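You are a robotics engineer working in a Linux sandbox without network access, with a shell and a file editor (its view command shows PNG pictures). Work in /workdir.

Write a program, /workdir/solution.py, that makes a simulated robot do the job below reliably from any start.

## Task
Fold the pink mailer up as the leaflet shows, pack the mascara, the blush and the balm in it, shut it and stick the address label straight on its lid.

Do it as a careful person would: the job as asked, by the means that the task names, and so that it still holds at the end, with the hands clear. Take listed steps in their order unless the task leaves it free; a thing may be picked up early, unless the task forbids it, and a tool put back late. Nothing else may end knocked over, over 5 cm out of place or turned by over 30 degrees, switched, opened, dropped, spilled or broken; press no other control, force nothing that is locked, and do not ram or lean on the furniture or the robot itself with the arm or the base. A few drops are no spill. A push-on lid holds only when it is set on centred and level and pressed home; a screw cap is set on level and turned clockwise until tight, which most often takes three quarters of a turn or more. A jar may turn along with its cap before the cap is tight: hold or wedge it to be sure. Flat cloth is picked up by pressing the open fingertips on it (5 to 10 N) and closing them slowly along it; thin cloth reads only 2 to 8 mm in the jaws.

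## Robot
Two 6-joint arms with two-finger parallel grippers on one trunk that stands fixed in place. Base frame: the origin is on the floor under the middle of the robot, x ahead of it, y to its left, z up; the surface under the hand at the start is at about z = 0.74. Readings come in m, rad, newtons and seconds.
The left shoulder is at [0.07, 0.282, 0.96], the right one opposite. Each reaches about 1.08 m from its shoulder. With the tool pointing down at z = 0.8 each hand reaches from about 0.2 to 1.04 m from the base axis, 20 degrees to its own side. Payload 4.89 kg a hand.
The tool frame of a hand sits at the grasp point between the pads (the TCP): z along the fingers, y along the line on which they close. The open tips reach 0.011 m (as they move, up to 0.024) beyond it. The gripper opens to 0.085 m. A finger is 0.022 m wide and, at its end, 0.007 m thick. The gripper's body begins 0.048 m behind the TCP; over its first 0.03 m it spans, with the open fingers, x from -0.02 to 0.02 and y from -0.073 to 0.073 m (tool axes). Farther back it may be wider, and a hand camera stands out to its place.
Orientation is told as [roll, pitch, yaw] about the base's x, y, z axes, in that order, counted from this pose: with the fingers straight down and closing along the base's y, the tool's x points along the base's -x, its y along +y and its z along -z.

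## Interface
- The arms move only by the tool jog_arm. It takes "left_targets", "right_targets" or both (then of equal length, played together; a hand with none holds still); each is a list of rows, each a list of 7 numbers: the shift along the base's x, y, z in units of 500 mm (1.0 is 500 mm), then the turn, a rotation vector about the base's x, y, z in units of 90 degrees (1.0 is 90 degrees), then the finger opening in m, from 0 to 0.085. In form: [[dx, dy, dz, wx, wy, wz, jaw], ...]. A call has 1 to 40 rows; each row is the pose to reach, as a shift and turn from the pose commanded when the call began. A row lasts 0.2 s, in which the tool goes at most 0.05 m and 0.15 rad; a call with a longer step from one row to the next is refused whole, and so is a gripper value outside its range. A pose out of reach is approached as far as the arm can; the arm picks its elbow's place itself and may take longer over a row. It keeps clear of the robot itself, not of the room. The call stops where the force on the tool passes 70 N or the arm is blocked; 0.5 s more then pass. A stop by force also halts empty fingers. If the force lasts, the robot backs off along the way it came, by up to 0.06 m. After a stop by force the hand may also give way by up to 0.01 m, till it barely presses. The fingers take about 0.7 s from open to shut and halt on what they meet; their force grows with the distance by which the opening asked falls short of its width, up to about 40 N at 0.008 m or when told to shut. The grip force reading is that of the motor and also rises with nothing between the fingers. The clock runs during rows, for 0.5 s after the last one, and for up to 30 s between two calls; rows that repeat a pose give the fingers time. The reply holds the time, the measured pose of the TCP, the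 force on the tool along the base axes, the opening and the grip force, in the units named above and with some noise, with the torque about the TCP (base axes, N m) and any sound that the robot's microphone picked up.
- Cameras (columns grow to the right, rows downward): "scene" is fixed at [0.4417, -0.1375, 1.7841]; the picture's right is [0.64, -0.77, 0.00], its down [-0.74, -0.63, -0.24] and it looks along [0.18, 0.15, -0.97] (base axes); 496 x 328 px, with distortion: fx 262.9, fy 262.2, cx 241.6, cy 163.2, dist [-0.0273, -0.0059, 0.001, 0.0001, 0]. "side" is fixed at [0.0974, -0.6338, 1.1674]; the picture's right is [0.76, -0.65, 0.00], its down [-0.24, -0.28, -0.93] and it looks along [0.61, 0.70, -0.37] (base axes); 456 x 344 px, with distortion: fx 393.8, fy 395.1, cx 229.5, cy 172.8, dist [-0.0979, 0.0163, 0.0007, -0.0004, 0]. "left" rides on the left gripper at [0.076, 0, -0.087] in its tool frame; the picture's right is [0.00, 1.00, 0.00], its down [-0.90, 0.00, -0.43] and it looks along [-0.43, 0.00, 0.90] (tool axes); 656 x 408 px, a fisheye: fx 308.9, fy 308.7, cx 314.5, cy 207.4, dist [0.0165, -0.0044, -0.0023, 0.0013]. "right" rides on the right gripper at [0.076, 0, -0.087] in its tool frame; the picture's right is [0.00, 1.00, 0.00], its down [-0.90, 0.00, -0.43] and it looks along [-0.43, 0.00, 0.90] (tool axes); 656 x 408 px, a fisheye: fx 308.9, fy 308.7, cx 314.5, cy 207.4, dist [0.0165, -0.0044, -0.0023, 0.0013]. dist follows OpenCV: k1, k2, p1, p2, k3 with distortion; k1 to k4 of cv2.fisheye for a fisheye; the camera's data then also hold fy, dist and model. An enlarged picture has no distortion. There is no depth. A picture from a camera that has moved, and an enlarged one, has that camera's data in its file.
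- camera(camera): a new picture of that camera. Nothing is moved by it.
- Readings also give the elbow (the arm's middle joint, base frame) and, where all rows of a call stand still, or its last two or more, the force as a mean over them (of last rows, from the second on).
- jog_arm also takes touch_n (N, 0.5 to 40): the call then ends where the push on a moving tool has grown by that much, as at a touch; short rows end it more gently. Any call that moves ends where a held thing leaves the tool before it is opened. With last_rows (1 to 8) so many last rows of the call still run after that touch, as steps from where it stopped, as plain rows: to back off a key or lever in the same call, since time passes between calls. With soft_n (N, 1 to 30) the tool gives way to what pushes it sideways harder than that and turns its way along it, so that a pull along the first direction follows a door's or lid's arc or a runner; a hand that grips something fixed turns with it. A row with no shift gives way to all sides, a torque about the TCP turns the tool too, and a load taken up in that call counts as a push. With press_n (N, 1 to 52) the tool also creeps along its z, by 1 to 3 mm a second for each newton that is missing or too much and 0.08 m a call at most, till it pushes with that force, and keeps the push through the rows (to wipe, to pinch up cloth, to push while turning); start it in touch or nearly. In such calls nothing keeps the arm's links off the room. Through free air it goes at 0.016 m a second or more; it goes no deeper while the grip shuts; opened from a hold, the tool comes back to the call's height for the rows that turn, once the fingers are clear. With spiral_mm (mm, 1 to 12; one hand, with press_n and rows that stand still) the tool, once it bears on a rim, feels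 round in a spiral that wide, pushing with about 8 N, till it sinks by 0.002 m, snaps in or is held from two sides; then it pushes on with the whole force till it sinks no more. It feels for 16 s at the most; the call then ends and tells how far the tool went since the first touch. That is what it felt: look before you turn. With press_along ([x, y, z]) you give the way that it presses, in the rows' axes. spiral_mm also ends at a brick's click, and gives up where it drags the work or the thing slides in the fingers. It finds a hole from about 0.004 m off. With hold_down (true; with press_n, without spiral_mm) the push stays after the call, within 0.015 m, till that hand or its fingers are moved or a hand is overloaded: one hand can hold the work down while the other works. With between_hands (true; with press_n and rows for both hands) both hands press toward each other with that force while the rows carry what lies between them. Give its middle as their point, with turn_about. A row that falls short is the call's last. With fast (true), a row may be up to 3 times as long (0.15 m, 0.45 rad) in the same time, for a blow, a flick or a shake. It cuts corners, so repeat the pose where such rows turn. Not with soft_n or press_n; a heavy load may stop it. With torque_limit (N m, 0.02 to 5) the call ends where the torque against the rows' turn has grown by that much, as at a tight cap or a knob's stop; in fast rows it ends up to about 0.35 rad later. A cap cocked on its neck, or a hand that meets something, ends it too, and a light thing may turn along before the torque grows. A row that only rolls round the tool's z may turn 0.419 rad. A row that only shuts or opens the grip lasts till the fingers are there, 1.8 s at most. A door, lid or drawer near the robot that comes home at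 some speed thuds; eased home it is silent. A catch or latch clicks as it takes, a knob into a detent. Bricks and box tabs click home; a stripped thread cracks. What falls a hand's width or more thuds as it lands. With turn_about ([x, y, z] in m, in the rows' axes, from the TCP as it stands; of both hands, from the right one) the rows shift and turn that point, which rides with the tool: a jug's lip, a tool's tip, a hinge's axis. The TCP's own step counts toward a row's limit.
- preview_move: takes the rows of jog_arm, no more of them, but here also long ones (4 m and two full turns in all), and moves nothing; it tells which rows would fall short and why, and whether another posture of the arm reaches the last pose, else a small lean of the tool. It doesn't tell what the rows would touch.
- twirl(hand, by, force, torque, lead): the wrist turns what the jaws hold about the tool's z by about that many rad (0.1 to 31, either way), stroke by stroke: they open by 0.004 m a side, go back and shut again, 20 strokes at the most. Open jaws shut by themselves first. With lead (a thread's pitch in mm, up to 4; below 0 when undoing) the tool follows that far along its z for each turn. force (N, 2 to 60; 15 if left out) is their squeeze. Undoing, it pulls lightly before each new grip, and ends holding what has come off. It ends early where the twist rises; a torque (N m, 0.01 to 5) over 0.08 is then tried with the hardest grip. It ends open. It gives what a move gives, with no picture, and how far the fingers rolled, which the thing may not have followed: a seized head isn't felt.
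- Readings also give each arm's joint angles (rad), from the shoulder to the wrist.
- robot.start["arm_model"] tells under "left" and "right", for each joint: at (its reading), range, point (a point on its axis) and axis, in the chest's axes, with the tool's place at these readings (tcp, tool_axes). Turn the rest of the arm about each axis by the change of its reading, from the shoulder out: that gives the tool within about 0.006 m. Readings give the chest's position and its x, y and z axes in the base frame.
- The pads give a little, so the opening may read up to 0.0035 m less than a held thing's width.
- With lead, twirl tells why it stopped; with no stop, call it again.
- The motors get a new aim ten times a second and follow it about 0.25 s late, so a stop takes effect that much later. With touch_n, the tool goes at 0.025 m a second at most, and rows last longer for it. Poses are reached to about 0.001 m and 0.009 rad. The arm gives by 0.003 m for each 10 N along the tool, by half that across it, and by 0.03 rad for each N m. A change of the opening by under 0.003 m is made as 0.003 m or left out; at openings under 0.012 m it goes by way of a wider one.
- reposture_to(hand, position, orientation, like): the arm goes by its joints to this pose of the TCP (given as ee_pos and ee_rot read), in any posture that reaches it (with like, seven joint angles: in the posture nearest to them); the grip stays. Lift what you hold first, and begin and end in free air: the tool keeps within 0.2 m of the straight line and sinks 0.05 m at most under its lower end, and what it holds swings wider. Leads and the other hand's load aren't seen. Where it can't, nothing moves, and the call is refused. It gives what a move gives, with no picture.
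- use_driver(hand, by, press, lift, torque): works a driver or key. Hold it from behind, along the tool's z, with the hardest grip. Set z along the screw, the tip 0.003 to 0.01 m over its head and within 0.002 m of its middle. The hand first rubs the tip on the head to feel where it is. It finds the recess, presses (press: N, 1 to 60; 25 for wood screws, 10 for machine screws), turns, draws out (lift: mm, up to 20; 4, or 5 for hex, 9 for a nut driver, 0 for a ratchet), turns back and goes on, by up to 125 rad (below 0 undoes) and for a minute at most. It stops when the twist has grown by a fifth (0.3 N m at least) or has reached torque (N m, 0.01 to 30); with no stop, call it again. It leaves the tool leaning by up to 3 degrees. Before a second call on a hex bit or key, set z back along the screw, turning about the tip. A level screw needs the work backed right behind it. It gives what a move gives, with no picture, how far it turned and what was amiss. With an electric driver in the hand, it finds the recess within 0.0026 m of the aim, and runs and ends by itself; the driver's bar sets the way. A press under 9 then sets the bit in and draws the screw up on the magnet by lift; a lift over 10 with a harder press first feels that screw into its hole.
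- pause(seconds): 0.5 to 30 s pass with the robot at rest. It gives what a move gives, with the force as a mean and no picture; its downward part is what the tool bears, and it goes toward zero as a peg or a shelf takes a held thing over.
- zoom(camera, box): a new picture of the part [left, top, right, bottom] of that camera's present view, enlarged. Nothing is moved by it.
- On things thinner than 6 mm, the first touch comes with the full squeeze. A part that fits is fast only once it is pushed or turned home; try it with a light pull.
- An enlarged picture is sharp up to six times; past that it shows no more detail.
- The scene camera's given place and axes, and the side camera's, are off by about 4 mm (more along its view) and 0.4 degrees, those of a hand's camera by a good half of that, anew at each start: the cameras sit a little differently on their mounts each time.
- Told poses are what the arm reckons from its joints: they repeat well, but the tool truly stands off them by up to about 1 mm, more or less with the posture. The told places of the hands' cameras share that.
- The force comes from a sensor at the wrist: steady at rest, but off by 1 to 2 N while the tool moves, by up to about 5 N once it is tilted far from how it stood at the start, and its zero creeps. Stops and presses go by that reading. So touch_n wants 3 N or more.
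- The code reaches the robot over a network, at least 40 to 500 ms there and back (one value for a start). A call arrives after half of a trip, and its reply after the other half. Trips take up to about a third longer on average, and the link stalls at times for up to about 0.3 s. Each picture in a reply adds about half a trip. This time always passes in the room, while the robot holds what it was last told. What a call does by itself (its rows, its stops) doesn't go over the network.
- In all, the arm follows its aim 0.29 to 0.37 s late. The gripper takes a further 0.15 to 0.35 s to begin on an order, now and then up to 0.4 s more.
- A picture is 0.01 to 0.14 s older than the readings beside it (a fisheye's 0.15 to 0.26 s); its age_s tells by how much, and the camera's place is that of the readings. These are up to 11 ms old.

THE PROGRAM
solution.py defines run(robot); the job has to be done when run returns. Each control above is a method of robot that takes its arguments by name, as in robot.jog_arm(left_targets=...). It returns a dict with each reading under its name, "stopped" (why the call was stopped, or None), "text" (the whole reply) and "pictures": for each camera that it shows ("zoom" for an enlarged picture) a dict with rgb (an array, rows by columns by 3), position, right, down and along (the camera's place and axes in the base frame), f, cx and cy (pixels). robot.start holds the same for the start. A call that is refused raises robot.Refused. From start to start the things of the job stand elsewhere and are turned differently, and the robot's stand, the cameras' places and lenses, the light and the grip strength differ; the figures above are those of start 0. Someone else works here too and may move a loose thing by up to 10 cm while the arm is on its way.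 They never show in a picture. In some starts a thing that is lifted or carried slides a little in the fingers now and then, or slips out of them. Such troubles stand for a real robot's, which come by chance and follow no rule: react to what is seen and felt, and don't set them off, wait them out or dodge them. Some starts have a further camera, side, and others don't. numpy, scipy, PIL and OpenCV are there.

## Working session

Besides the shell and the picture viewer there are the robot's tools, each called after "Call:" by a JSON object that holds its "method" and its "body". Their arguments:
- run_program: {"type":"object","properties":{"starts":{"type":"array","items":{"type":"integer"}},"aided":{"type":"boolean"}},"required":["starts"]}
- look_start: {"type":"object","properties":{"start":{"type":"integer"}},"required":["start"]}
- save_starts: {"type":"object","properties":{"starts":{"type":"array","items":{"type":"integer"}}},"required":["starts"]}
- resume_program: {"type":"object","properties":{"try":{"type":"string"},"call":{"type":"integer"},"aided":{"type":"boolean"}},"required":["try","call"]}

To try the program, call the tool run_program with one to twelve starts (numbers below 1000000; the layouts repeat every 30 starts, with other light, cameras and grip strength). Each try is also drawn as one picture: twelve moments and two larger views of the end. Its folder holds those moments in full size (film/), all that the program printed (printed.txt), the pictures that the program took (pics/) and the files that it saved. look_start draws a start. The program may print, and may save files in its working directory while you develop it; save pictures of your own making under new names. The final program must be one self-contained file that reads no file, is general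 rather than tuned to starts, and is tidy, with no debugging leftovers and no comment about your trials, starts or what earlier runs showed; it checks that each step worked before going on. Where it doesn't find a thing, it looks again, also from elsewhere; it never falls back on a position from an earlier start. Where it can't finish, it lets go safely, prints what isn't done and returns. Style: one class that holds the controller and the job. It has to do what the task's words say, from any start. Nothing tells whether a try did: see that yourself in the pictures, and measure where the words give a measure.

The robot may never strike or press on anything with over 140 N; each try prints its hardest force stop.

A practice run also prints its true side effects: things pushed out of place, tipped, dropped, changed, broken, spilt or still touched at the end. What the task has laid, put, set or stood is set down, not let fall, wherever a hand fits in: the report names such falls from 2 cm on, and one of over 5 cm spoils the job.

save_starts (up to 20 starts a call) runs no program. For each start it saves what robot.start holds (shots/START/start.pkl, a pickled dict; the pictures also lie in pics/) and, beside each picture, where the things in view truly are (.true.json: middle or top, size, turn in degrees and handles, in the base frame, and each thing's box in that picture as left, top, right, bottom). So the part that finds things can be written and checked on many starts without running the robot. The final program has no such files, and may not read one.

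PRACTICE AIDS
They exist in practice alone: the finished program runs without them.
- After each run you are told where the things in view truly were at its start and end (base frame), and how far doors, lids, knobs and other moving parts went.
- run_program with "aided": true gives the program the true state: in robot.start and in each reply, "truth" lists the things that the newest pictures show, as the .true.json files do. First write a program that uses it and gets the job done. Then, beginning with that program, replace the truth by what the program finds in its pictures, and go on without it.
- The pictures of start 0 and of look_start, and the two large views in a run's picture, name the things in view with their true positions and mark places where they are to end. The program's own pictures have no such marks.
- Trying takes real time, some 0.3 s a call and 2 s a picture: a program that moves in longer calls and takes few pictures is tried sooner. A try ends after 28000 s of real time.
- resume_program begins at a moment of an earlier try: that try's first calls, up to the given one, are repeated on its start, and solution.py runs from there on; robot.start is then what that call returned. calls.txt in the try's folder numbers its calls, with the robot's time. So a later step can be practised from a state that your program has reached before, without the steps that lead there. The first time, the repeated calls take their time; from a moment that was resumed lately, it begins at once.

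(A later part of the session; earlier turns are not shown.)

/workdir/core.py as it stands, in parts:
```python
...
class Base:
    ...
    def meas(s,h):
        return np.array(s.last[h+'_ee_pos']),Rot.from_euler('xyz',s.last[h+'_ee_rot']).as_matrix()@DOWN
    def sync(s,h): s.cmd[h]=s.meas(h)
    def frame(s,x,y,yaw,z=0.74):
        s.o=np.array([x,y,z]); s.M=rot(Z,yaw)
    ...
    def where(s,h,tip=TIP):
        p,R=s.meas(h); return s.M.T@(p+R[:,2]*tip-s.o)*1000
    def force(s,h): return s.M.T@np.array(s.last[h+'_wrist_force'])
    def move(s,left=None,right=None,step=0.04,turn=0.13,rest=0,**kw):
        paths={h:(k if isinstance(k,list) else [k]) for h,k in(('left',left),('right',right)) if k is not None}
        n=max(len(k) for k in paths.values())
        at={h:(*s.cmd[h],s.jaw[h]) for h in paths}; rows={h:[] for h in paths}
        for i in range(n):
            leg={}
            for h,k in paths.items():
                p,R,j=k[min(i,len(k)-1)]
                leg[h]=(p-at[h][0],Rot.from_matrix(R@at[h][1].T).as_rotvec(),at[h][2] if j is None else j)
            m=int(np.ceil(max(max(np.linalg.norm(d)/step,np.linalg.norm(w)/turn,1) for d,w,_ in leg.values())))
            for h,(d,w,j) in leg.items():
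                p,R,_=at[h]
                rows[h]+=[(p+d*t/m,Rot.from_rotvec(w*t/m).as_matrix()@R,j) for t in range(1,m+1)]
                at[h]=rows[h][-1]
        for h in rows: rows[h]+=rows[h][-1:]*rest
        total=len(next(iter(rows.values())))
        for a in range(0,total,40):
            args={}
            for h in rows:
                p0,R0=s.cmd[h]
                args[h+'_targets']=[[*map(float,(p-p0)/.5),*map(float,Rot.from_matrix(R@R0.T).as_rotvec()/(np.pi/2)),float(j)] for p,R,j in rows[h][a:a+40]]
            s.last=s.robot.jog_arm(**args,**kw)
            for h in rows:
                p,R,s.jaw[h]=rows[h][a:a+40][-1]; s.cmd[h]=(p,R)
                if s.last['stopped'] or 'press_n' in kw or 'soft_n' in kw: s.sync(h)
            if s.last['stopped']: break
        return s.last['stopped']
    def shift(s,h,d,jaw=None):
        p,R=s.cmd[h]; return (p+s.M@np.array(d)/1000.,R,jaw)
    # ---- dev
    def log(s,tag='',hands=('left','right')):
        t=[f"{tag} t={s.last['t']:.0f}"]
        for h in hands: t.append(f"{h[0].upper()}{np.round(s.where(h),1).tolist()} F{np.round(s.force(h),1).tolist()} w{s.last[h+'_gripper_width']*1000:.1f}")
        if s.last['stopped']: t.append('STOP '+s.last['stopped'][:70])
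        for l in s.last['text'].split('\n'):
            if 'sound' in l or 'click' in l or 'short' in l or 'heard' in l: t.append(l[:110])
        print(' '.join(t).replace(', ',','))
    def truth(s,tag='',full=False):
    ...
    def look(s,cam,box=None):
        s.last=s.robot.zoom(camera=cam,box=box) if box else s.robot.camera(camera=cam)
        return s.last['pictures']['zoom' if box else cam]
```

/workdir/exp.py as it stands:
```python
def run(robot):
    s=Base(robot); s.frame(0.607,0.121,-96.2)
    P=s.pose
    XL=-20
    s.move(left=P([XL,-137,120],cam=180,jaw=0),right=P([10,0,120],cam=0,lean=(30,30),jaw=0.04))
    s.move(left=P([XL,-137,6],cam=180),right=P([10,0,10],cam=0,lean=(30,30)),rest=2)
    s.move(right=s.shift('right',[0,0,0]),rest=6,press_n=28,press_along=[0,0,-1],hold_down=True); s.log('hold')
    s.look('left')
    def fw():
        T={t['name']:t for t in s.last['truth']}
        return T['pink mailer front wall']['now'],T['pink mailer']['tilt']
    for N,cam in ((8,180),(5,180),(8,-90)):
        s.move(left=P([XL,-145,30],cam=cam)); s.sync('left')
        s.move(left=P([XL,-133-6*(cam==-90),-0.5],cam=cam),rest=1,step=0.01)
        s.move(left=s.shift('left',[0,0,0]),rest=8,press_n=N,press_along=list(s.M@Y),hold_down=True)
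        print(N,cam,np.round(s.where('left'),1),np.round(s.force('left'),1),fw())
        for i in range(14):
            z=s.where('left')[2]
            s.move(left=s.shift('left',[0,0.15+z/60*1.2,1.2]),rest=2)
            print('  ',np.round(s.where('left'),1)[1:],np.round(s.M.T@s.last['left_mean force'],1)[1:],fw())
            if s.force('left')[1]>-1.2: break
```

Call:
{"method": "run_program", "body": {"starts": [0], "aided": true}}

```text
start 0: the program ran to its end; ended at 38 s after 22 calls; force stops 0; side effects: gv box is still touched; picture: runs/012_start0/film.png
truly, at the start (base frame, m): pink mailer middle [0.607, 0.121, 0.741], turned -96.0 degrees; mascara middle [0.802, 0.377, 0.749], turned -144.0 degrees; pink mailer inside top [0.611, 0.12, 0.743], turned -96.0 degrees; blush middle [0.52, 0.375, 0.748], turned -165.0 degrees; balm middle [0.535, -0.276, 0.748], turned 145.0 degrees; address label middle [0.731, -0.249, 0.815], turned -53.0 degrees; pink mailer left inner wall middle [0.629, 0.324, 0.741], turned to 0.0 degrees (shut 90.0, open 0.0); pink mailer left wall top middle [0.626, 0.29, 0.741], turned to 0.0 degrees (shut 90.0, open 0.0); pink mailer left back ear middle [0.712, 0.237, 0.741], turned to 0.0 degrees (shut 90.0, open 0.0); pink mailer left outer wall middle [0.622, 0.255, 0.741], turned to 0.0 degrees (shut 90.0, open 0.0); pink mailer right inner wall middle [0.585, -0.082, 0.741], turned to 0.0 degrees (shut 90.0, open 0.0); pink mailer right wall top middle [0.589, -0.048, 0.741], turned to 0.0 degrees (shut 90.0, open 0.0); label feeder middle [0.759, -0.229, 0.777], turned -53.0 degrees; pink mailer left lid wing middle [0.804, 0.215, 0.741], turned to 0.0 degrees (shut 90.0, open 0.0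); pink mailer right outer wall middle [0.592, -0.013, 0.741], turned to 0.0 degrees (shut 90.0, open 0.0); pink mailer left front ear middle [0.53, 0.257, 0.741], turned to -0.0 degrees (shut 90.0, open 0.0)
truly, at the end (base frame, m): pink mailer middle [0.598, 0.118, 0.741], turned -95.0 degrees; mascara middle [0.802, 0.377, 0.749], turned -144.0 degrees; pink mailer inside top [0.602, 0.118, 0.743], turned -95.0 degrees; blush middle [0.52, 0.375, 0.748], turned -165.0 degrees; balm middle [0.535, -0.276, 0.748], turned 145.0 degrees; address label middle [0.731, -0.249, 0.815], turned -53.0 degrees; pink mailer front wall middle [0.506, 0.127, 0.741], turned to 0.0 degrees (shut 90.0, open 0.0); pink mailer back wall middle [0.691, 0.11, 0.741], turned to 0.0 degrees (shut 90.0, open 0.0); pink mailer left front ear middle [0.518, 0.253, 0.742], turned to 0.0 degrees (shut 90.0, open 0.0); pink mailer right outer wall middle [0.586, -0.016, 0.741], turned to 0.0 degrees (shut 90.0, open 0.0); pink mailer right back ear middle [0.678, -0.017, 0.742], turned to 0.0 degrees (shut 90.0, open 0.0); pink mailer left outer wall middle [0.61, 0.253, 0.742], turned to 0.0 degrees (shut 90.0, open 0.0); pink mailer right wall top middle [0.583, -0.051, 0.741], turned to -0.0 degrees (shut 90.0, open 0.0); pink mailer right front ear middle [0.496, 0.0, 0.742], turned to 0.0 degrees (shut 90.0, open 0.0); pink mailer left back ear middle [0.701, 0.237, 0.742], turned to 0.0 degrees (shut 90.0, open 0.0); pink mailer lid middle [0.782, 0.102, 0.741], turned to -0.0 degrees (shut 90.0, open 0.0)
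truly, parts that move: pink mailer left inner wall turns from 90 (shut) to 0 (open) degrees: 0 at the start, 0 to 0 on the way, 0 at the end; pink mailer left wall top turns from 90 (shut) to 0 (open) degrees: 0 at the start, 0 to 0 on the way, 0 at the end; pink mailer left back ear turns from 90 (shut) to 0 (open) degrees: 0 at the start, 0 to 0 on the way, 0 at the end; pink mailer left outer wall turns from 90 (shut) to 0 (open) degrees: 0 at the start, 0 to 0 on the way, 0 at the end; pink mailer right inner wall turns from 90 (shut) to 0 (open) degrees: 0 at the start, 0 to 0 on the way, 0 at the end; pink mailer right wall top turns from 90 (shut) to 0 (open) degrees: 0 at the start, 0 to 0 on the way, -0 at the end; pink mailer left lid wing turns from 90 (shut) to 0 (open) degrees: 0 at the start, 0 to 0 on the way, 0 at the end; pink mailer right outer wall turns from 90 (shut) to 0 (open) degrees: 0 at the start, 0 to 0 on the way, 0 at the end
hold t=8 L[-19.6,-137.4,6.2] F[-0.5,0.0,0.4] w0.0 R[9.0,2.6,0.9] F[-1.1,2.2,26.8] w42.4
8 180 [ -19.6 -130.3    2.6] [ 0.6 -5.   7.8] (-0.0, 0)
   [-129.6    2.9] [-3.8  5.9] (-0.0, 0)
   [-128.5    3. ] [-1.5  3.1] (-0.0, 0)
   [-128.2    3.3] [-0.4  0.3] (0.0, 0)
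5 180 [ -20.1 -132.7    2.9] [-1.4 -4.9  7.7] (-0.0, 0)
   [-131.8    2.8] [-3.5  5.9] (-0.0, 0)
   [-131.9    2.8] [-0.5  2.6] (-0.0, 0)
8 -90 [ -19.7 -139.1    2.5] [ 0.3 -7.3 11.8] (-0.0, 0)
   [-139.1    2.6] [-7.3  9.6] (-0.0, 0)
   [-139.     2.6] [-6.5  7. ] (-0.0, 0)
   [-139.     2.7] [-7.6  5. ] (-0.0, 0)
   [-136.3    4.1] [-1.7  0.7] (0.0, 0)
```

```bash
cd /workdir; sed -i 's/lean=(30,30)/lean=(0,30)/g; s/XL=-20/XL=-40/; s/-133-6/-135-6/; s/P(\[10,0,/P([-5,10,/g; s/rest=8,press_n=N/rest=10,press_n=N/' exp.py; cat core.py exp.py > solution.py
```

```text
(no output)
```

Call:
{"method": "run_program", "body": {"starts": [0], "aided": true}}

```text
start 0: the program ran to its end; ended at 69 s after 43 calls; force stops 0; side effects: gv box is still touched; gv box front is still touched; picture: runs/013_start0/film.png
truly, at the start (base frame, m): pink mailer middle [0.607, 0.121, 0.741], turned -96.0 degrees; mascara middle [0.802, 0.377, 0.749], turned -144.0 degrees; pink mailer inside top [0.611, 0.12, 0.743], turned -96.0 degrees; blush middle [0.52, 0.375, 0.748], turned -165.0 degrees; balm middle [0.535, -0.276, 0.748], turned 145.0 degrees; address label middle [0.731, -0.249, 0.815], turned -53.0 degrees; pink mailer left inner wall middle [0.629, 0.324, 0.741], turned to 0.0 degrees (shut 90.0, open 0.0); pink mailer left wall top middle [0.626, 0.29, 0.741], turned to 0.0 degrees (shut 90.0, open 0.0); pink mailer left back ear middle [0.712, 0.237, 0.741], turned to 0.0 degrees (shut 90.0, open 0.0); pink mailer left outer wall middle [0.622, 0.255, 0.741], turned to 0.0 degrees (shut 90.0, open 0.0); pink mailer right inner wall middle [0.585, -0.082, 0.741], turned to 0.0 degrees (shut 90.0, open 0.0); pink mailer right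 wall top middle [0.589, -0.048, 0.741], turned to 0.0 degrees (shut 90.0, open 0.0); label feeder middle [0.759, -0.229, 0.777], turned -53.0 degrees; pink mailer left lid wing middle [0.804, 0.215, 0.741], turned to 0.0 degrees (shut 90.0, open 0.0); pink mailer right outer wall middle [0.592, -0.013, 0.741], turned to 0.0 degrees (shut 90.0, open 0.0); pink mailer left front ear middle [0.53, 0.257, 0.741], turned to -0.0 degrees (shut 90.0, open 0.0)
truly, at the end (base frame, m): pink mailer middle [0.61, 0.121, 0.741], turned -97.0 degrees; mascara middle [0.802, 0.377, 0.749], turned -144.0 degrees; pink mailer inside top [0.614, 0.12, 0.743], turned -97.0 degrees; blush middle [0.52, 0.375, 0.748], turned -165.0 degrees; balm middle [0.535, -0.276, 0.748], turned 145.0 degrees; address label middle [0.731, -0.249, 0.815], turned -53.0 degrees; pink mailer front wall middle [0.519, 0.132, 0.749], turned to 14.0 degrees (shut 90.0, open 0.0); pink mailer back wall middle [0.703, 0.11, 0.742], turned to 0.0 degrees (shut 90.0, open 0.0); pink mailer left front ear middle [0.535, 0.258, 0.749], turned to 0.0 degrees (shut 90.0, open 0.0); pink mailer right outer wall middle [0.594, -0.013, 0.742], turned to 0.0 degrees (shut 90.0, open 0.0); pink mailer left outer wall middle [0.626, 0.255, 0.742], turned to 0.0 degrees (shut 90.0, open 0.0); pink mailer right back ear middle [0.686, -0.017, 0.742], turned to 0.0 degrees (shut 90.0, open 0.0); pink mailer right front ear middle [0.505, 0.005, 0.749], turned to -0.0 degrees (shut 90.0, open 0.0); pink mailer left back ear middle [0.717, 0.236, 0.742], turned to 0.0 degrees (shut 90.0, open 0.0); pink mailer right wall top middle [0.59, -0.048, 0.742], turned to -0.0 degrees (shut 90.0, open 0.0); pink mailer lid middle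 [0.793, 0.099, 0.742], turned to -0.0 degrees (shut 90.0, open 0.0)
truly, parts that move: pink mailer left inner wall turns from 90 (shut) to 0 (open) degrees: 0 at the start, 0 to 0 on the way, 0 at the end; pink mailer left wall top turns from 90 (shut) to 0 (open) degrees: 0 at the start, 0 to 0 on the way, 0 at the end; pink mailer left back ear turns from 90 (shut) to 0 (open) degrees: 0 at the start, 0 to 0 on the way, 0 at the end; pink mailer left outer wall turns from 90 (shut) to 0 (open) degrees: 0 at the start, 0 to 0.1 on the way, 0 at the end; pink mailer right inner wall turns from 90 (shut) to 0 (open) degrees: 0 at the start, 0 to 0 on the way, 0 at the end; pink mailer right wall top turns from 90 (shut) to 0 (open) degrees: 0 at the start, 0 to 0 on the way, -0 at the end; pink mailer left lid wing turns from 90 (shut) to 0 (open) degrees: 0 at the start, 0 to 0 on the way, 0 at the end; pink mailer right outer wall turns from 90 (shut) to 0 (open) degrees: 0 at the start, 0 to 0 on the way, 0 at the end
hold t=8 L[-39.8,-137.7,6.3] F[-0.5,-0.3,0.1] w0.0 R[-6.0,10.0,5.6] F[0.0,-3.1,27.0] w42.4
8 180 [-3.970e+01 -1.291e+02 -1.000e-01] [-0.4 -7.2  3.9] (0.0, 0)
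   [-129.1    0. ] [-6.3  1.4] (0.0, 0)
   [-128.9    1.2] [-5.9 -0.8] (1.2, 0)
   [-128.2    2.6] [-6.3 -1. ] (2.2, 0)
   [-128.     3.6] [-6.5 -1.2] (3.2, 0)
   [-127.8    4.6] [-6.6 -1.2] (4.2, 0)
   [-127.9    5.6] [-6.5 -1.4] (5.0, 0)
   [-127.5    6.4] [-7.8 -1.2] (5.7, 0)
   [-127.4    7.6] [-7.5 -1.6] (6.8, 0)
   [-127.2    8.2] [-7.9 -1.7] (7.5, 0)
   [-126.     9.7] [-7.2 -1.6] (8.6, 0)
   [-126.    11.2] [-6.1 -1.9] (10.0, 0)
   [-125.7   12.2] [-6.1 -2.6] (10.7, 0)
   [-123.    14.9] [-1.7 -0.8] (0.0, 0)
5 180 [-3.960e+01 -1.284e+02 -1.000e-01] [-0.5 -1.9  2.7] (0.0, 0)
   [-1.275e+02 -1.000e-01] [-1.7 -0.1] (0.2, 0)
   [-127.5    1.6] [-2.1 -0.2] (1.0, 0)
   [-127.3    2.9] [-0.6  0.4] (0.9, 0)
8 -90 [ -40.  -132.6    0. ] [-0.3 -7.   4.3] (0.9, 0)
   [-1.325e+02  1.000e-01] [-8.3  2.1] (0.9, 0)
   [-132.4    0.2] [-7.6 -0.5] (1.0, 0)
   [-132.5    1.8] [-7.1 -0.9] (2.6, 0)
   [-131.9    2.8] [-7.6 -1.1] (3.4, 0)
   [-132.2    3.4] [-9.4 -1.1] (3.9, 0)
   [-132.     4.7] [-9.1 -1.3] (5.1, 0)
   [-131.6    6. ] [-8.8 -1.4] (6.3, 0)
   [-131.6    7.3] [-8.8 -1.6] (7.5, 0)
   [-131.4    8.7] [-8.9 -1.9] (8.6, 0)
   [-131.2    9. ] [-9.3 -2. ] (8.8, 0)
   [-131.    10.5] [-9.3 -1.8] (10.3, 0)
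   [-130.6   11.8] [-9.2 -2.2] (11.6, 0)
   [-130.3   13.1] [-9.2 -2.3] (12.8, 0)
   [-129.8   14.3] [-9.1 -2.4] (14.0, 0)
```

```bash
cd /workdir
cat > exp.py <<'E'
def run(robot):
    s=Base(robot); s.frame(0.607,0.121,-96.2)
    P=s.pose
    XL=-40; cam=-90
    s.move(left=P([XL,-142,120],cam=cam,jaw=0),right=P([-5,10,120],cam=0,lean=(0,30),jaw=0.04))
    s.move(left=P([XL,-142,6],cam=cam),right=P([-5,10,10],cam=0,lean=(0,30)),rest=2)
    s.move(right=s.shift('right',[0,0,0]),rest=6,press_n=30,press_along=[0,0,-1],hold_down=True); s.log('hold')
    s.look('left')
    def fw(tag):
        T={t['name']:t for t in s.last['truth']}
        f=s.force('left'); w=s.where('left')
        print(tag,np.round(w,1).tolist(),np.round(f,1).tolist(),T['pink mailer front wall']['now'],T['pink mailer']['tilt'],T['pink mailer']['centre'])
    s.move(left=P([XL,-138,-0.3],cam=cam),rest=1,step=0.01)
    s.move(left=s.shift('left',[0,0,0]),rest=8,press_n=12,press_along=list(s.M@Y),hold_down=True); fw('press')
    L=62.5
    e=lambda a: np.array([0,-L*np.cos(np.radians(a)),L*np.sin(np.radians(a))])
    for a in range(0,60,10):
        s.move(left=[s.shift('left',e(a+d)-e(a)) for d in (2.5,5,7.5,10)],rest=2,press_n=13,press_along=list(-s.M@e(a+5)/L),hold_down=True); fw(a+10)
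        if s.force('left')[1]>-2: return
    def push(a):
        if a<=90: return P([XL,-61.5-62.5*np.cos(np.radians(a))-1.5-11,min(42,62*np.sin(np.radians(a))-5)],cam=cam,lean=(-90,0))
        return P([XL,-61.5+40*np.tan(np.radians(a-90))-1.5-11,40],cam=cam)
    s.move(left=s.shift('left',[0,-15,15]),rest=2); fw('off')
    s.move(left=P([XL,-140,70],cam=cam))
    s.move(left=P([XL,-140,20],cam=cam))
    for a in (60,75,90,105,120,130):
        s.move(left=push(a),rest=2,step=0.008); fw(a)
        s.move(left=P([XL,-125,35],cam=cam),rest=2); fw('off')
    s.last=robot.pause(seconds=20); fw('later')
    s.look('side',[100,140,280,270]); s.truth()
E
cat core.py exp.py > solution.py
```

```text
(no output)
```

Call:
{"method": "run_program", "body": {"starts": [0], "aided": true}}

```text
start 0: the program ran to its end; ended at 13 s after 7 calls; force stops 0; side effects: gv box is still touched; picture: runs/014_start0/film.png
truly, at the start (base frame, m): pink mailer middle [0.607, 0.121, 0.741], turned -96.0 degrees; mascara middle [0.802, 0.377, 0.749], turned -144.0 degrees; pink mailer inside top [0.611, 0.12, 0.743], turned -96.0 degrees; blush middle [0.52, 0.375, 0.748], turned -165.0 degrees; balm middle [0.535, -0.276, 0.748], turned 145.0 degrees; address label middle [0.731, -0.249, 0.815], turned -53.0 degrees; pink mailer left inner wall middle [0.629, 0.324, 0.741], turned to 0.0 degrees (shut 90.0, open 0.0); pink mailer left wall top middle [0.626, 0.29, 0.741], turned to 0.0 degrees (shut 90.0, open 0.0); pink mailer left back ear middle [0.712, 0.237, 0.741], turned to 0.0 degrees (shut 90.0, open 0.0); pink mailer left outer wall middle [0.622, 0.255, 0.741], turned to 0.0 degrees (shut 90.0, open 0.0); pink mailer right inner wall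 middle [0.585, -0.082, 0.741], turned to 0.0 degrees (shut 90.0, open 0.0); pink mailer right wall top middle [0.589, -0.048, 0.741], turned to 0.0 degrees (shut 90.0, open 0.0); label feeder middle [0.759, -0.229, 0.777], turned -53.0 degrees; pink mailer left lid wing middle [0.804, 0.215, 0.741], turned to 0.0 degrees (shut 90.0, open 0.0); pink mailer right outer wall middle [0.592, -0.013, 0.741], turned to 0.0 degrees (shut 90.0, open 0.0); pink mailer left front ear middle [0.53, 0.257, 0.741], turned to -0.0 degrees (shut 90.0, open 0.0)
truly, at the end (base frame, m): pink mailer middle [0.611, 0.12, 0.741], turned -97.0 degrees; mascara middle [0.802, 0.377, 0.749], turned -144.0 degrees; pink mailer inside top [0.615, 0.12, 0.743], turned -97.0 degrees; blush middle [0.52, 0.375, 0.748], turned -165.0 degrees; balm middle [0.535, -0.276, 0.748], turned 145.0 degrees; address label middle [0.731, -0.249, 0.815], turned -53.0 degrees; pink mailer front wall middle [0.519, 0.132, 0.742], turned to 0.4 degrees (shut 90.0, open 0.0); pink mailer back wall middle [0.704, 0.109, 0.742], turned to 0.0 degrees (shut 90.0, open 0.0); pink mailer left front ear middle [0.536, 0.258, 0.742], turned to 0.0 degrees (shut 90.0, open 0.0); pink mailer right outer wall middle [0.594, -0.014, 0.742], turned to 0.1 degrees (shut 90.0, open 0.0); pink mailer left outer wall middle [0.628, 0.254, 0.742], turned to 0.1 degrees (shut 90.0, open 0.0); pink mailer right back ear middle [0.686, -0.018, 0.742], turned to 0.1 degrees (shut 90.0, open 0.0); pink mailer right front ear middle [0.504, 0.005, 0.742], turned to 0.0 degrees (shut 90.0, open 0.0); pink mailer left back ear middle [0.718, 0.235, 0.742], turned to 0.0 degrees (shut 90.0, open 0.0); pink mailer right wall top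 middle [0.59, -0.048, 0.742], turned to 0.0 degrees (shut 90.0, open 0.0); pink mailer lid middle [0.794, 0.097, 0.742], turned to -0.0 degrees (shut 90.0, open 0.0)
truly, parts that move: pink mailer left inner wall turns from 90 (shut) to 0 (open) degrees: 0 at the start, 0 to 0 on the way, 0 at the end; pink mailer left wall top turns from 90 (shut) to 0 (open) degrees: 0 at the start, 0 to 0 on the way, 0 at the end; pink mailer left back ear turns from 90 (shut) to 0 (open) degrees: 0 at the start, 0 to 0 on the way, 0 at the end; pink mailer left outer wall turns from 90 (shut) to 0 (open) degrees: 0 at the start, 0 to 0.1 on the way, 0.1 at the end; pink mailer right inner wall turns from 90 (shut) to 0 (open) degrees: 0 at the start, 0 to 0 on the way, 0 at the end; pink mailer right wall top turns from 90 (shut) to 0 (open) degrees: 0 at the start, 0 to 0 on the way, 0 at the end; pink mailer left lid wing turns from 90 (shut) to 0 (open) degrees: 0 at the start, 0 to 0 on the way, 0 at the end; pink mailer right outer wall turns from 90 (shut) to 0 (open) degrees: 0 at the start, 0 to 0.1 on the way, 0.1 at the end
hold t=7 L[-39.6,-142.4,6.4] F[-0.6,-0.5,0.1] w0.0 R[-5.4,10.3,6.1] F[2.9,-5.1,30.0] w41.6
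press [-40.0, -133.4, 0.0] [-0.7, -11.0, 1.7] 0.0 0 [0.609, 0.12, 0.741]
10 [-40.2, -125.7, 10.4] [-0.5, -0.4, -0.2] 0.4 0 [0.611, 0.12, 0.741]
```

```bash
cd /workdir
cat > exp.py <<'E'
def run(robot):
    s=Base(robot); s.frame(0.607,0.121,-96.2)
    P=s.pose
    s.move(left=P([-140,-180,150],jaw=0),right=P([0,0,120],jaw=0.07))
    s.move(right=P([0,0,7],tip=.016),rest=1)
    s.move(right=s.shift('right',[0,0,0]),rest=6,press_n=8,press_along=[0,0,-1],hold_down=True); s.log('hold')
    s.frame(0.52,0.09,-90)
    p=P([0,0,0]); s.move(right=(np.array([p[0][0],p[0][1],s.cmd['right'][0][2]]),p[1],None),step=0.008,turn=0.03,rest=2); s.log('drag')
    s.move(right=s.shift('right',[0,0,40]))
    s.look('right'); s.truth()
    s.move(right=P([25,10,60],cam=0,lean=(0,30),jaw=0.0))
    s.move(right=P([25,10,10],cam=0,lean=(0,30)),rest=2)
    s.move(right=s.shift('right',[0,0,0]),rest=6,press_n=25,press_along=[0,0,-1],hold_down=True); s.log('hold')
    def fw(tag):
        T={t['name']:t for t in s.last['truth']}
        f=s.force('left'); w=s.where('left')
        print(tag,np.round(w,1).tolist(),np.round(f,1).tolist(),T.get('pink mailer front wall',{}).get('now'),T['pink mailer']['tilt'],T['pink mailer']['centre'],T['pink mailer']['yaw'])
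    XL=-45
    def push(a,r=50,out=0):
        a=np.radians(a); t=np.array([0,np.sin(a),np.cos(a)]); e=np.array([0,-np.cos(a),np.sin(a)])
        le=max(0,50-0.55*np.degrees(a))
        g=np.radians(le); corner=np.array([0,np.cos(g),np.sin(g)])*5.5
        return P(np.array([XL,-61.5,1.2])+e*r-t*(1.2+out)-corner,cam=180,lean=(-90,le))
    s.move(left=P([XL,-170,20],cam=180,lean=(-90,50)))
    s.move(left=[P([XL,-150,-25],cam=180,lean=(-90,50)),push(-15,52)],step=0.02,rest=1); s.look('left'); fw('under')
    a0=-15
    for a in (10,20,30,45,60,75,90,105,120,135):
        s.move(left=[push(b,55) for b in np.linspace(a0,a,8)[1:]],rest=2); fw(a); a0=a
        if a>=30:
            a0=max(-5,a-65); s.move(left=[push(b,55) for b in np.linspace(a,a0,10)[1:]],rest=2); fw('   off')
    s.last=robot.pause(seconds=20); fw('later')
    s.look('side',[60,140,240,270]); s.truth()
E
cat core.py exp.py > solution.py
```

```text
(no output)
```

Call:
{"method": "run_program", "body": {"starts": [0], "aided": true}}

```text
start 0: the program crashed; ended at 24 s after 12 calls; force stops 0; side effects: gv box is still touched; picture: runs/015_start0/film.png
truly, at the start (base frame, m): pink mailer middle [0.607, 0.121, 0.741], turned -96.0 degrees; mascara middle [0.802, 0.377, 0.749], turned -144.0 degrees; pink mailer inside top [0.611, 0.12, 0.743], turned -96.0 degrees; blush middle [0.52, 0.375, 0.748], turned -165.0 degrees; balm middle [0.535, -0.276, 0.748], turned 145.0 degrees; address label middle [0.731, -0.249, 0.815], turned -53.0 degrees; pink mailer left inner wall middle [0.629, 0.324, 0.741], turned to 0.0 degrees (shut 90.0, open 0.0); pink mailer left wall top middle [0.626, 0.29, 0.741], turned to 0.0 degrees (shut 90.0, open 0.0); pink mailer left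 back ear middle [0.712, 0.237, 0.741], turned to 0.0 degrees (shut 90.0, open 0.0); pink mailer left outer wall middle [0.622, 0.255, 0.741], turned to 0.0 degrees (shut 90.0, open 0.0); pink mailer right inner wall middle [0.585, -0.082, 0.741], turned to 0.0 degrees (shut 90.0, open 0.0); pink mailer right wall top middle [0.589, -0.048, 0.741], turned to 0.0 degrees (shut 90.0, open 0.0); label feeder middle [0.759, -0.229, 0.777], turned -53.0 degrees; pink mailer left lid wing middle [0.804, 0.215, 0.741], turned to 0.0 degrees (shut 90.0, open 0.0); pink mailer right outer wall middle [0.592, -0.013, 0.741], turned to 0.0 degrees (shut 90.0, open 0.0); pink mailer left front ear middle [0.53, 0.257, 0.741], turned to -0.0 degrees (shut 90.0, open 0.0)
truly, at the end (base frame, m): pink mailer middle [0.533, 0.101, 0.741], turned -91.0 degrees; mascara middle [0.802, 0.377, 0.749], turned -144.0 degrees; pink mailer inside top [0.537, 0.101, 0.743], turned -91.0 degrees; blush middle [0.52, 0.375, 0.748], turned -165.0 degrees; balm middle [0.535, -0.276, 0.748], turned 145.0 degrees; address label middle [0.731, -0.249, 0.815], turned -53.0 degrees; pink mailer right outer wall middle [0.532, -0.034, 0.742], turned to 0.0 degrees (shut 90.0, open 0.0); pink mailer front wall middle [0.44, 0.102, 0.742], turned to 0.0 degrees (shut 90.0, open 0.0); pink mailer back wall middle [0.626, 0.1, 0.741], turned to 0.0 degrees (shut 90.0, open 0.0); pink mailer right front ear middle [0.44, -0.026, 0.742], turned to 0.0 degrees (shut 90.0, open 0.0); pink mailer right wall top middle [0.531, -0.069, 0.742], turned to 0.0 degrees (shut 90.0, open 0.0); pink mailer right back ear middle [0.623, -0.028, 0.742], turned to 0.0 degrees (shut 90.0, open 0.0); pink mailer left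 front ear middle [0.443, 0.229, 0.742], turned to 0.0 degrees (shut 90.0, open 0.0); pink mailer right inner wall middle [0.531, -0.103, 0.742], turned to -0.0 degrees (shut 90.0, open 0.0); pink mailer left outer wall middle [0.535, 0.236, 0.742], turned to 0.0 degrees (shut 90.0, open 0.0); pink mailer lid middle [0.718, 0.099, 0.741], turned to 0.0 degrees (shut 90.0, open 0.0)
truly, parts that move: pink mailer left inner wall turns from 90 (shut) to 0 (open) degrees: 0 at the start, 0 to 0 on the way, -0 at the end; pink mailer left wall top turns from 90 (shut) to 0 (open) degrees: 0 at the start, 0 to 0 on the way, -0 at the end; pink mailer left back ear turns from 90 (shut) to 0 (open) degrees: 0 at the start, 0 to 0 on the way, 0 at the end; pink mailer left outer wall turns from 90 (shut) to 0 (open) degrees: 0 at the start, 0 to 0 on the way, 0 at the end; pink mailer right inner wall turns from 90 (shut) to 0 (open) degrees: 0 at the start, 0 to 0 on the way, -0 at the end; pink mailer right wall top turns from 90 (shut) to 0 (open) degrees: 0 at the start, 0 to 0 on the way, 0 at the end; pink mailer left lid wing turns from 90 (shut) to 0 (open) degrees: 0 at the start, 0 to 0 on the way, 0 at the end; pink mailer right outer wall turns from 90 (shut) to 0 (open) degrees: 0 at the start, 0 to 0 on the way, 0 at the end
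hold t=8 L[-139.5,-180.3,149.9] F[-0.3,0.4,0.1] w0.0 R[-0.4,-0.4,-5.2] F[1.5,-1.9,7.3] w70.8
drag t=12 L[-189.1,-77.1,149.9] F[-0.2,0.0,0.1] w0.0 R[-0.7,2.4,-5.3] F[-0.6,3.2,7.4] w71.3
     M[0.533, 0.1, 0.742] -91.0 tilt0
hold t=20 L[-189.2,-77.5,150.1] F[-0.3,0.0,0.1] w0.0 R[25.5,10.5,7.7] F[0.6,-5.9,27.3] w0.0
Traceback (most recent call last):
  File "solution.py", line 104, in run
    s.move(left=[P([XL,-150,-25],cam=180,lean=(-90,50)),push(-15,52)],step=0.02,rest=1); s.look('left'); fw('under')
                                                                                                         ~~^^^^^^^^^
  File "solution.py", line 95, in fw
    f=s.force('left'); w=s.where('left')
  File "solution.py", line 30, in force
    def force(s,h): return s.M.T@np.array(s.last[h+'_wrist_force'])
                                          ~~~~~~^^^^^^^^^^^^^^^^^^
KeyError: 'left_wrist_force'
```

```bash
cd /workdir; python3 - <<'E'
s=open('core.py').read()
s=s.replace("s.last=s.robot.zoom(camera=cam,box=box) if box else s.robot.camera(camera=cam)","s.last={**s.last,**(s.robot.zoom(camera=cam,box=box) if box else s.robot.camera(camera=cam))}")
s+='''    def locate(s):
        T={t['name']:t for t in s.last['truth']}; m=T['pink mailer']; s.frame(*m['centre'][:2],m['yaw'])
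'''
open('core.py','w').write(s)
s=open('exp.py').read()
s=s.replace("s.look('right'); s.truth()","s.look('right'); s.truth(); s.locate()").replace("0.52,0.09","0.51,0.09")
open('exp.py','w').write(s)
E
cat core.py exp.py > solution.py
```

```text
(no output)
```

Call:
{"method": "run_program", "body": {"starts": [0], "aided": true}}

```text
start 0: the program ran to its end; ended at 94 s after 32 calls; force stops 0; side effects: gv box is still touched; picture: runs/016_start0/film.png
truly, at the start (base frame, m): pink mailer middle [0.607, 0.121, 0.741], turned -96.0 degrees; mascara middle [0.802, 0.377, 0.749], turned -144.0 degrees; pink mailer inside top [0.611, 0.12, 0.743], turned -96.0 degrees; blush middle [0.52, 0.375, 0.748], turned -165.0 degrees; balm middle [0.535, -0.276, 0.748], turned 145.0 degrees; address label middle [0.731, -0.249, 0.815], turned -53.0 degrees; pink mailer left inner wall middle [0.629, 0.324, 0.741], turned to 0.0 degrees (shut 90.0, open 0.0); pink mailer left wall top middle [0.626, 0.29, 0.741], turned to 0.0 degrees (shut 90.0, open 0.0); pink mailer left back ear middle [0.712, 0.237, 0.741], turned to 0.0 degrees (shut 90.0, open 0.0); pink mailer left outer wall middle [0.622, 0.255, 0.741], turned to 0.0 degrees (shut 90.0, open 0.0); pink mailer right inner wall middle [0.585, -0.082, 0.741], turned to 0.0 degrees (shut 90.0, open 0.0); pink mailer right wall top middle [0.589, -0.048, 0.741], turned to 0.0 degrees (shut 90.0, open 0.0); label feeder middle [0.759, -0.229, 0.777], turned -53.0 degrees; pink mailer left lid wing middle [0.804, 0.215, 0.741], turned to 0.0 degrees (shut 90.0, open 0.0); pink mailer right outer wall middle [0.592, -0.013, 0.741], turned to 0.0 degrees (shut 90.0, open 0.0);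 pink mailer left front ear middle [0.53, 0.257, 0.741], turned to -0.0 degrees (shut 90.0, open 0.0)
truly, at the end (base frame, m): pink mailer middle [0.522, 0.1, 0.741], turned -90.0 degrees; mascara middle [0.802, 0.377, 0.749], turned -144.0 degrees; pink mailer inside top [0.526, 0.1, 0.743], turned -90.0 degrees; blush middle [0.52, 0.375, 0.748], turned -165.0 degrees; balm middle [0.535, -0.276, 0.748], turned 145.0 degrees; address label middle [0.731, -0.249, 0.815], turned -53.0 degrees; pink mailer back wall middle [0.615, 0.1, 0.741], turned to 0.0 degrees (shut 90.0, open 0.0); pink mailer right outer wall middle [0.523, -0.035, 0.741], turned to 0.0 degrees (shut 90.0, open 0.0); pink mailer front wall middle [0.429, 0.1, 0.742], turned to 0.0 degrees (shut 90.0, open 0.0); pink mailer right back ear middle [0.614, -0.027, 0.742], turned to 0.0 degrees (shut 90.0, open 0.0); pink mailer right wall top middle [0.523, -0.07, 0.742], turned to -0.0 degrees (shut 90.0, open 0.0); pink mailer right front ear middle [0.431, -0.028, 0.742], turned to 0.0 degrees (shut 90.0, open 0.0); pink mailer left front ear middle [0.43, 0.227, 0.742], turned to 0.0 degrees (shut 90.0, open 0.0); pink mailer right inner wall middle [0.523, -0.104, 0.742], turned to -0.0 degrees (shut 90.0, open 0.0); pink mailer left outer wall middle [0.522, 0.235, 0.741], turned to 0.0 degrees (shut 90.0, open 0.0); pink mailer lid middle [0.707, 0.1, 0.741], turned to -0.0 degrees (shut 90.0, open 0.0)
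truly, parts that move: pink mailer left inner wall turns from 90 (shut) to 0 (open) degrees: 0 at the start, 0 to 0 on the way, 0 at the end; pink mailer left wall top turns from 90 (shut) to 0 (open) degrees: 0 at the start, 0 to 0 on the way, 0 at the end; pink mailer left back ear turns from 90 (shut) to 0 (open) degrees: 0 at the start, 0 to 0 on the way, 0 at the end; pink mailer left outer wall turns from 90 (shut) to 0 (open) degrees: 0 at the start, 0 to 0 on the way, 0 at the end; pink mailer right inner wall turns from 90 (shut) to 0 (open) degrees: 0 at the start, 0 to 0 on the way, -0 at the end; pink mailer right wall top turns from 90 (shut) to 0 (open) degrees: 0 at the start, 0 to 0 on the way, -0 at the end; pink mailer left lid wing turns from 90 (shut) to 0 (open) degrees: 0 at the start, 0 to 0 on the way, 0 at the end; pink mailer right outer wall turns from 90 (shut) to 0 (open) degrees: 0 at the start, 0 to 0 on the way, 0 at the end
hold t=8 L[-139.9,-180.0,150.1] F[-0.2,0.4,0.1] w0.0 R[-0.2,-0.4,-5.1] F[0.7,-3.3,7.5] w70.8
drag t=12 L[-189.5,-66.7,150.0] F[-0.2,0.3,0.1] w0.0 R[-0.4,2.4,-5.2] F[-0.2,1.3,7.7] w71.3
     M[0.521, 0.1, 0.741] -90.0 tilt0
hold t=20 L[-179.5,-78.1,150.3] F[-0.2,-0.1,-0.1] w0.0 R[24.9,10.3,7.7] F[1.0,-5.9,24.3] w0.0
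under [-44.9, -171.0, 20.1] [1.4, 0.5, 0.8] 0.0 0 [0.522, 0.1, 0.741] -90.0
10 [-44.7, -176.5, 44.7] [1.0, -0.1, 0.1] 0.0 0 [0.522, 0.1, 0.741] -90.0
20 [-44.9, -174.5, 54.7] [0.9, -0.0, 0.1] 0.0 0 [0.522, 0.1, 0.741] -90.0
30 [-45.4, -171.5, 63.7] [0.5, 0.2, 0.4] 0.0 0 [0.522, 0.1, 0.741] -90.0
   off [-44.4, -175.9, 29.2] [1.2, 0.4, 1.2] 0.0 0 [0.522, 0.1, 0.741] -90.0
45 [-45.0, -163.5, 76.6] [0.4, -0.1, 0.0] 0.0 0 [0.522, 0.1, 0.741] -90.0
   off [-45.0, -176.1, 29.3] [0.8, 0.5, 1.0] 0.0 0 [0.522, 0.1, 0.741] -90.0
60 [-44.9, -152.4, 87.0] [-0.1, -0.3, 0.3] 0.0 0 [0.522, 0.1, 0.741] -90.0
   off [-44.9, -176.1, 29.3] [1.2, 0.3, 1.0] 0.0 0 [0.522, 0.1, 0.741] -90.0
75 [-44.7, -140.6, 93.8] [-0.2, -0.3, 0.2] 0.0 0 [0.522, 0.1, 0.741] -90.0
   off [-44.7, -176.4, 44.6] [0.9, 0.4, 1.0] 0.0 0 [0.522, 0.1, 0.741] -90.0
90 [-44.7, -126.1, 97.7] [-1.2, -0.5, -0.4] 0.0 0 [0.522, 0.1, 0.741] -90.0
   off [-44.4, -173.1, 59.3] [0.6, 0.2, 0.6] 0.0 0 [0.522, 0.1, 0.741] -90.0
105 [-45.0, -111.6, 95.7] [-0.8, -0.2, 0.1] 0.0 0 [0.522, 0.1, 0.741] -90.0
   off [-44.6, -166.7, 72.6] [0.0, 0.4, 0.6] 0.0 0 [0.522, 0.1, 0.741] -90.0
120 [-45.3, -98.2, 90.5] [-1.3, -0.7, 0.3] 0.0 0 [0.522, 0.1, 0.741] -90.0
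   off [-45.3, -156.5, 83.7] [-0.1, 0.3, 0.5] 0.0 0 [0.522, 0.1, 0.741] -90.0
135 [-44.9, -86.8, 81.8] [-0.6, -0.6, 0.5] 0.0 0 [0.522, 0.1, 0.741] -90.0
   off [-44.9, -144.1, 92.0] [-0.5, 0.0, 0.3] 0.0 0 [0.522, 0.1, 0.741] -90.0
later [-44.8, -144.3, 92.2] [-0.4, 0.2, 0.3] 0.0 0 [0.522, 0.1, 0.741] -90.0
     M[0.522, 0.1, 0.741] -90.0 tilt0
```

View /workdir/runs/016_start0/film.png

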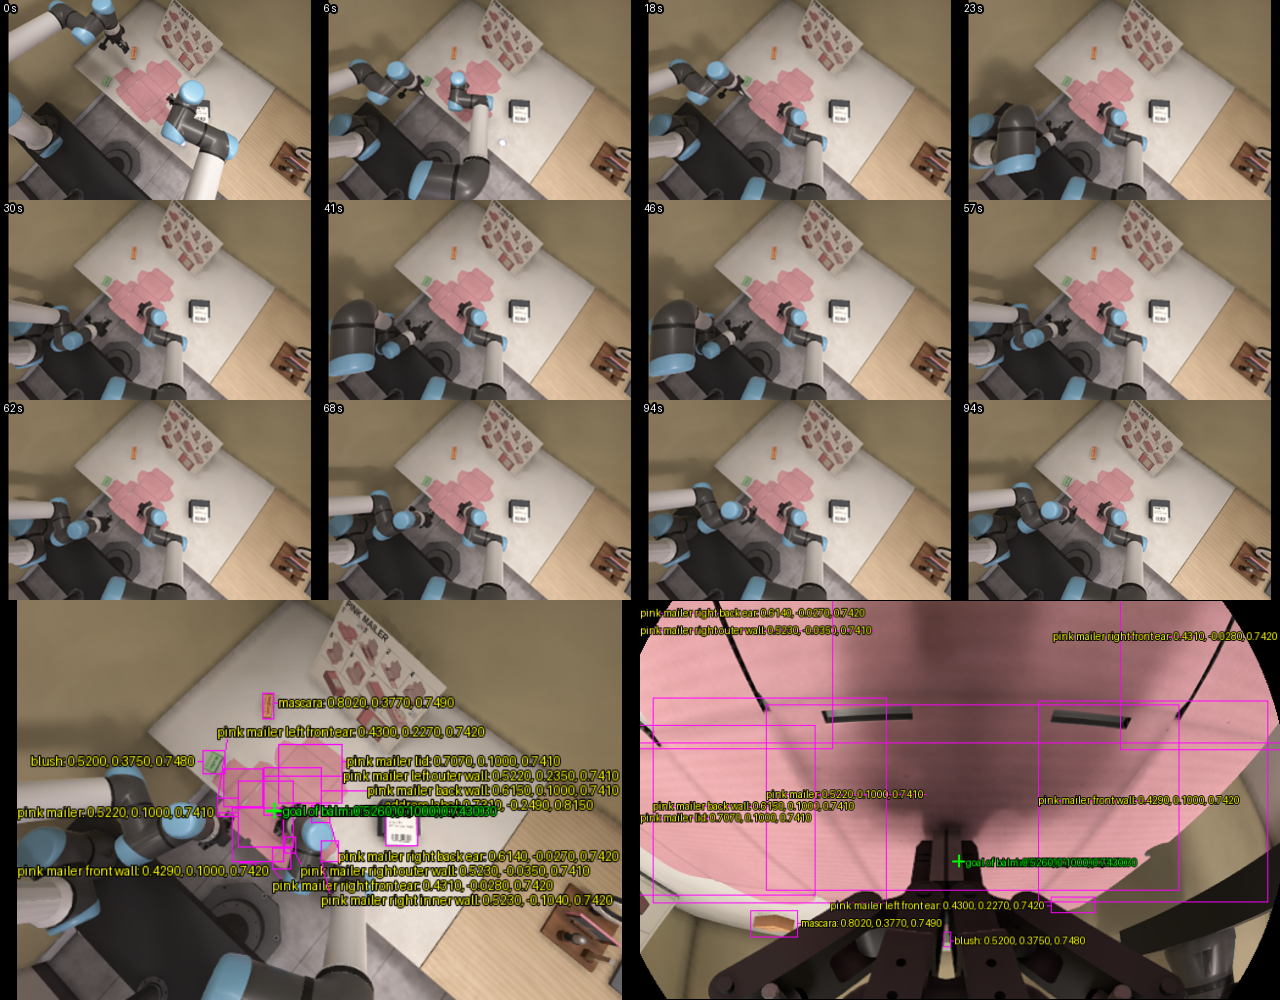

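```bash
cd /workdir; head -12 runs/016_start0/calls.txt | tr '\n' ';'; python3 - <<'E'
s=open('core.py').read()
s=s.replace("                if s.last['stopped'] or 'press_n' in kw or 'soft_n' in kw: s.sync(h)\n","""                if s.last['stopped'] or 'press_n' in kw or 'soft_n' in kw: s.sync(h)
                elif np.linalg.norm(s.meas(h)[0]-p)>0.008:
                    print('SHORT',h,np.round((s.meas(h)[0]-p)*1000),[l for l in s.last['text'].split('\\n') if not l.startswith(('left','right','chest','t:'))],s.last[h+'_joint angles']); s.sync(h)
""")
open('core.py','w').write(s)
s=open('exp.py').read()
a=s.index("    s.move(left=P([-140"); b=s.index("    def fw(")
s=s[:a]+"    s.look('right'); s.locate()\n"+s[b:]
s=s.replace("le=max(0,50-0.55*np.degrees(a))","le=np.interp(np.degrees(a),[20,90],[22,0])").replace("lean=(-90,50)","lean=(-90,22)")
s=s.replace("return P(np.array([XL,-61.5,1.2])+e*r-t*(1.2+out)-corner,cam=180,lean=(-90,le))","""c=np.array([XL,-61.5,1.2])+e*62.5-t*1.2
        if a>np.pi/2: return P(np.array([XL,-61.5,1.2])+e*52-t*1.2-corner,cam=180,lean=(-90,le))
        return P(c-corner+9*np.array([0,np.sin(g),-np.cos(g)]),cam=180,lean=(-90,le))""")
s=s.replace("push(-15,52)","push(-6)").replace("a0=-15","a0=-6").replace("-150,-25","-140,-18")
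open('exp.py','w').write(s)
E
cat core.py exp.py > solution.py
```

```text
1 3.2 s jog_arm;2 5.8 s jog_arm;3 7.9 s jog_arm;4 11.7 s jog_arm;5 12.8 s jog_arm;6 12.9 s camera;7 16.3 s jog_arm;8 17.8 s jog_arm;9 20.0 s jog_arm;10 23.4 s jog_arm;11 24.4 s jog_arm;12 24.4 s camera;
```

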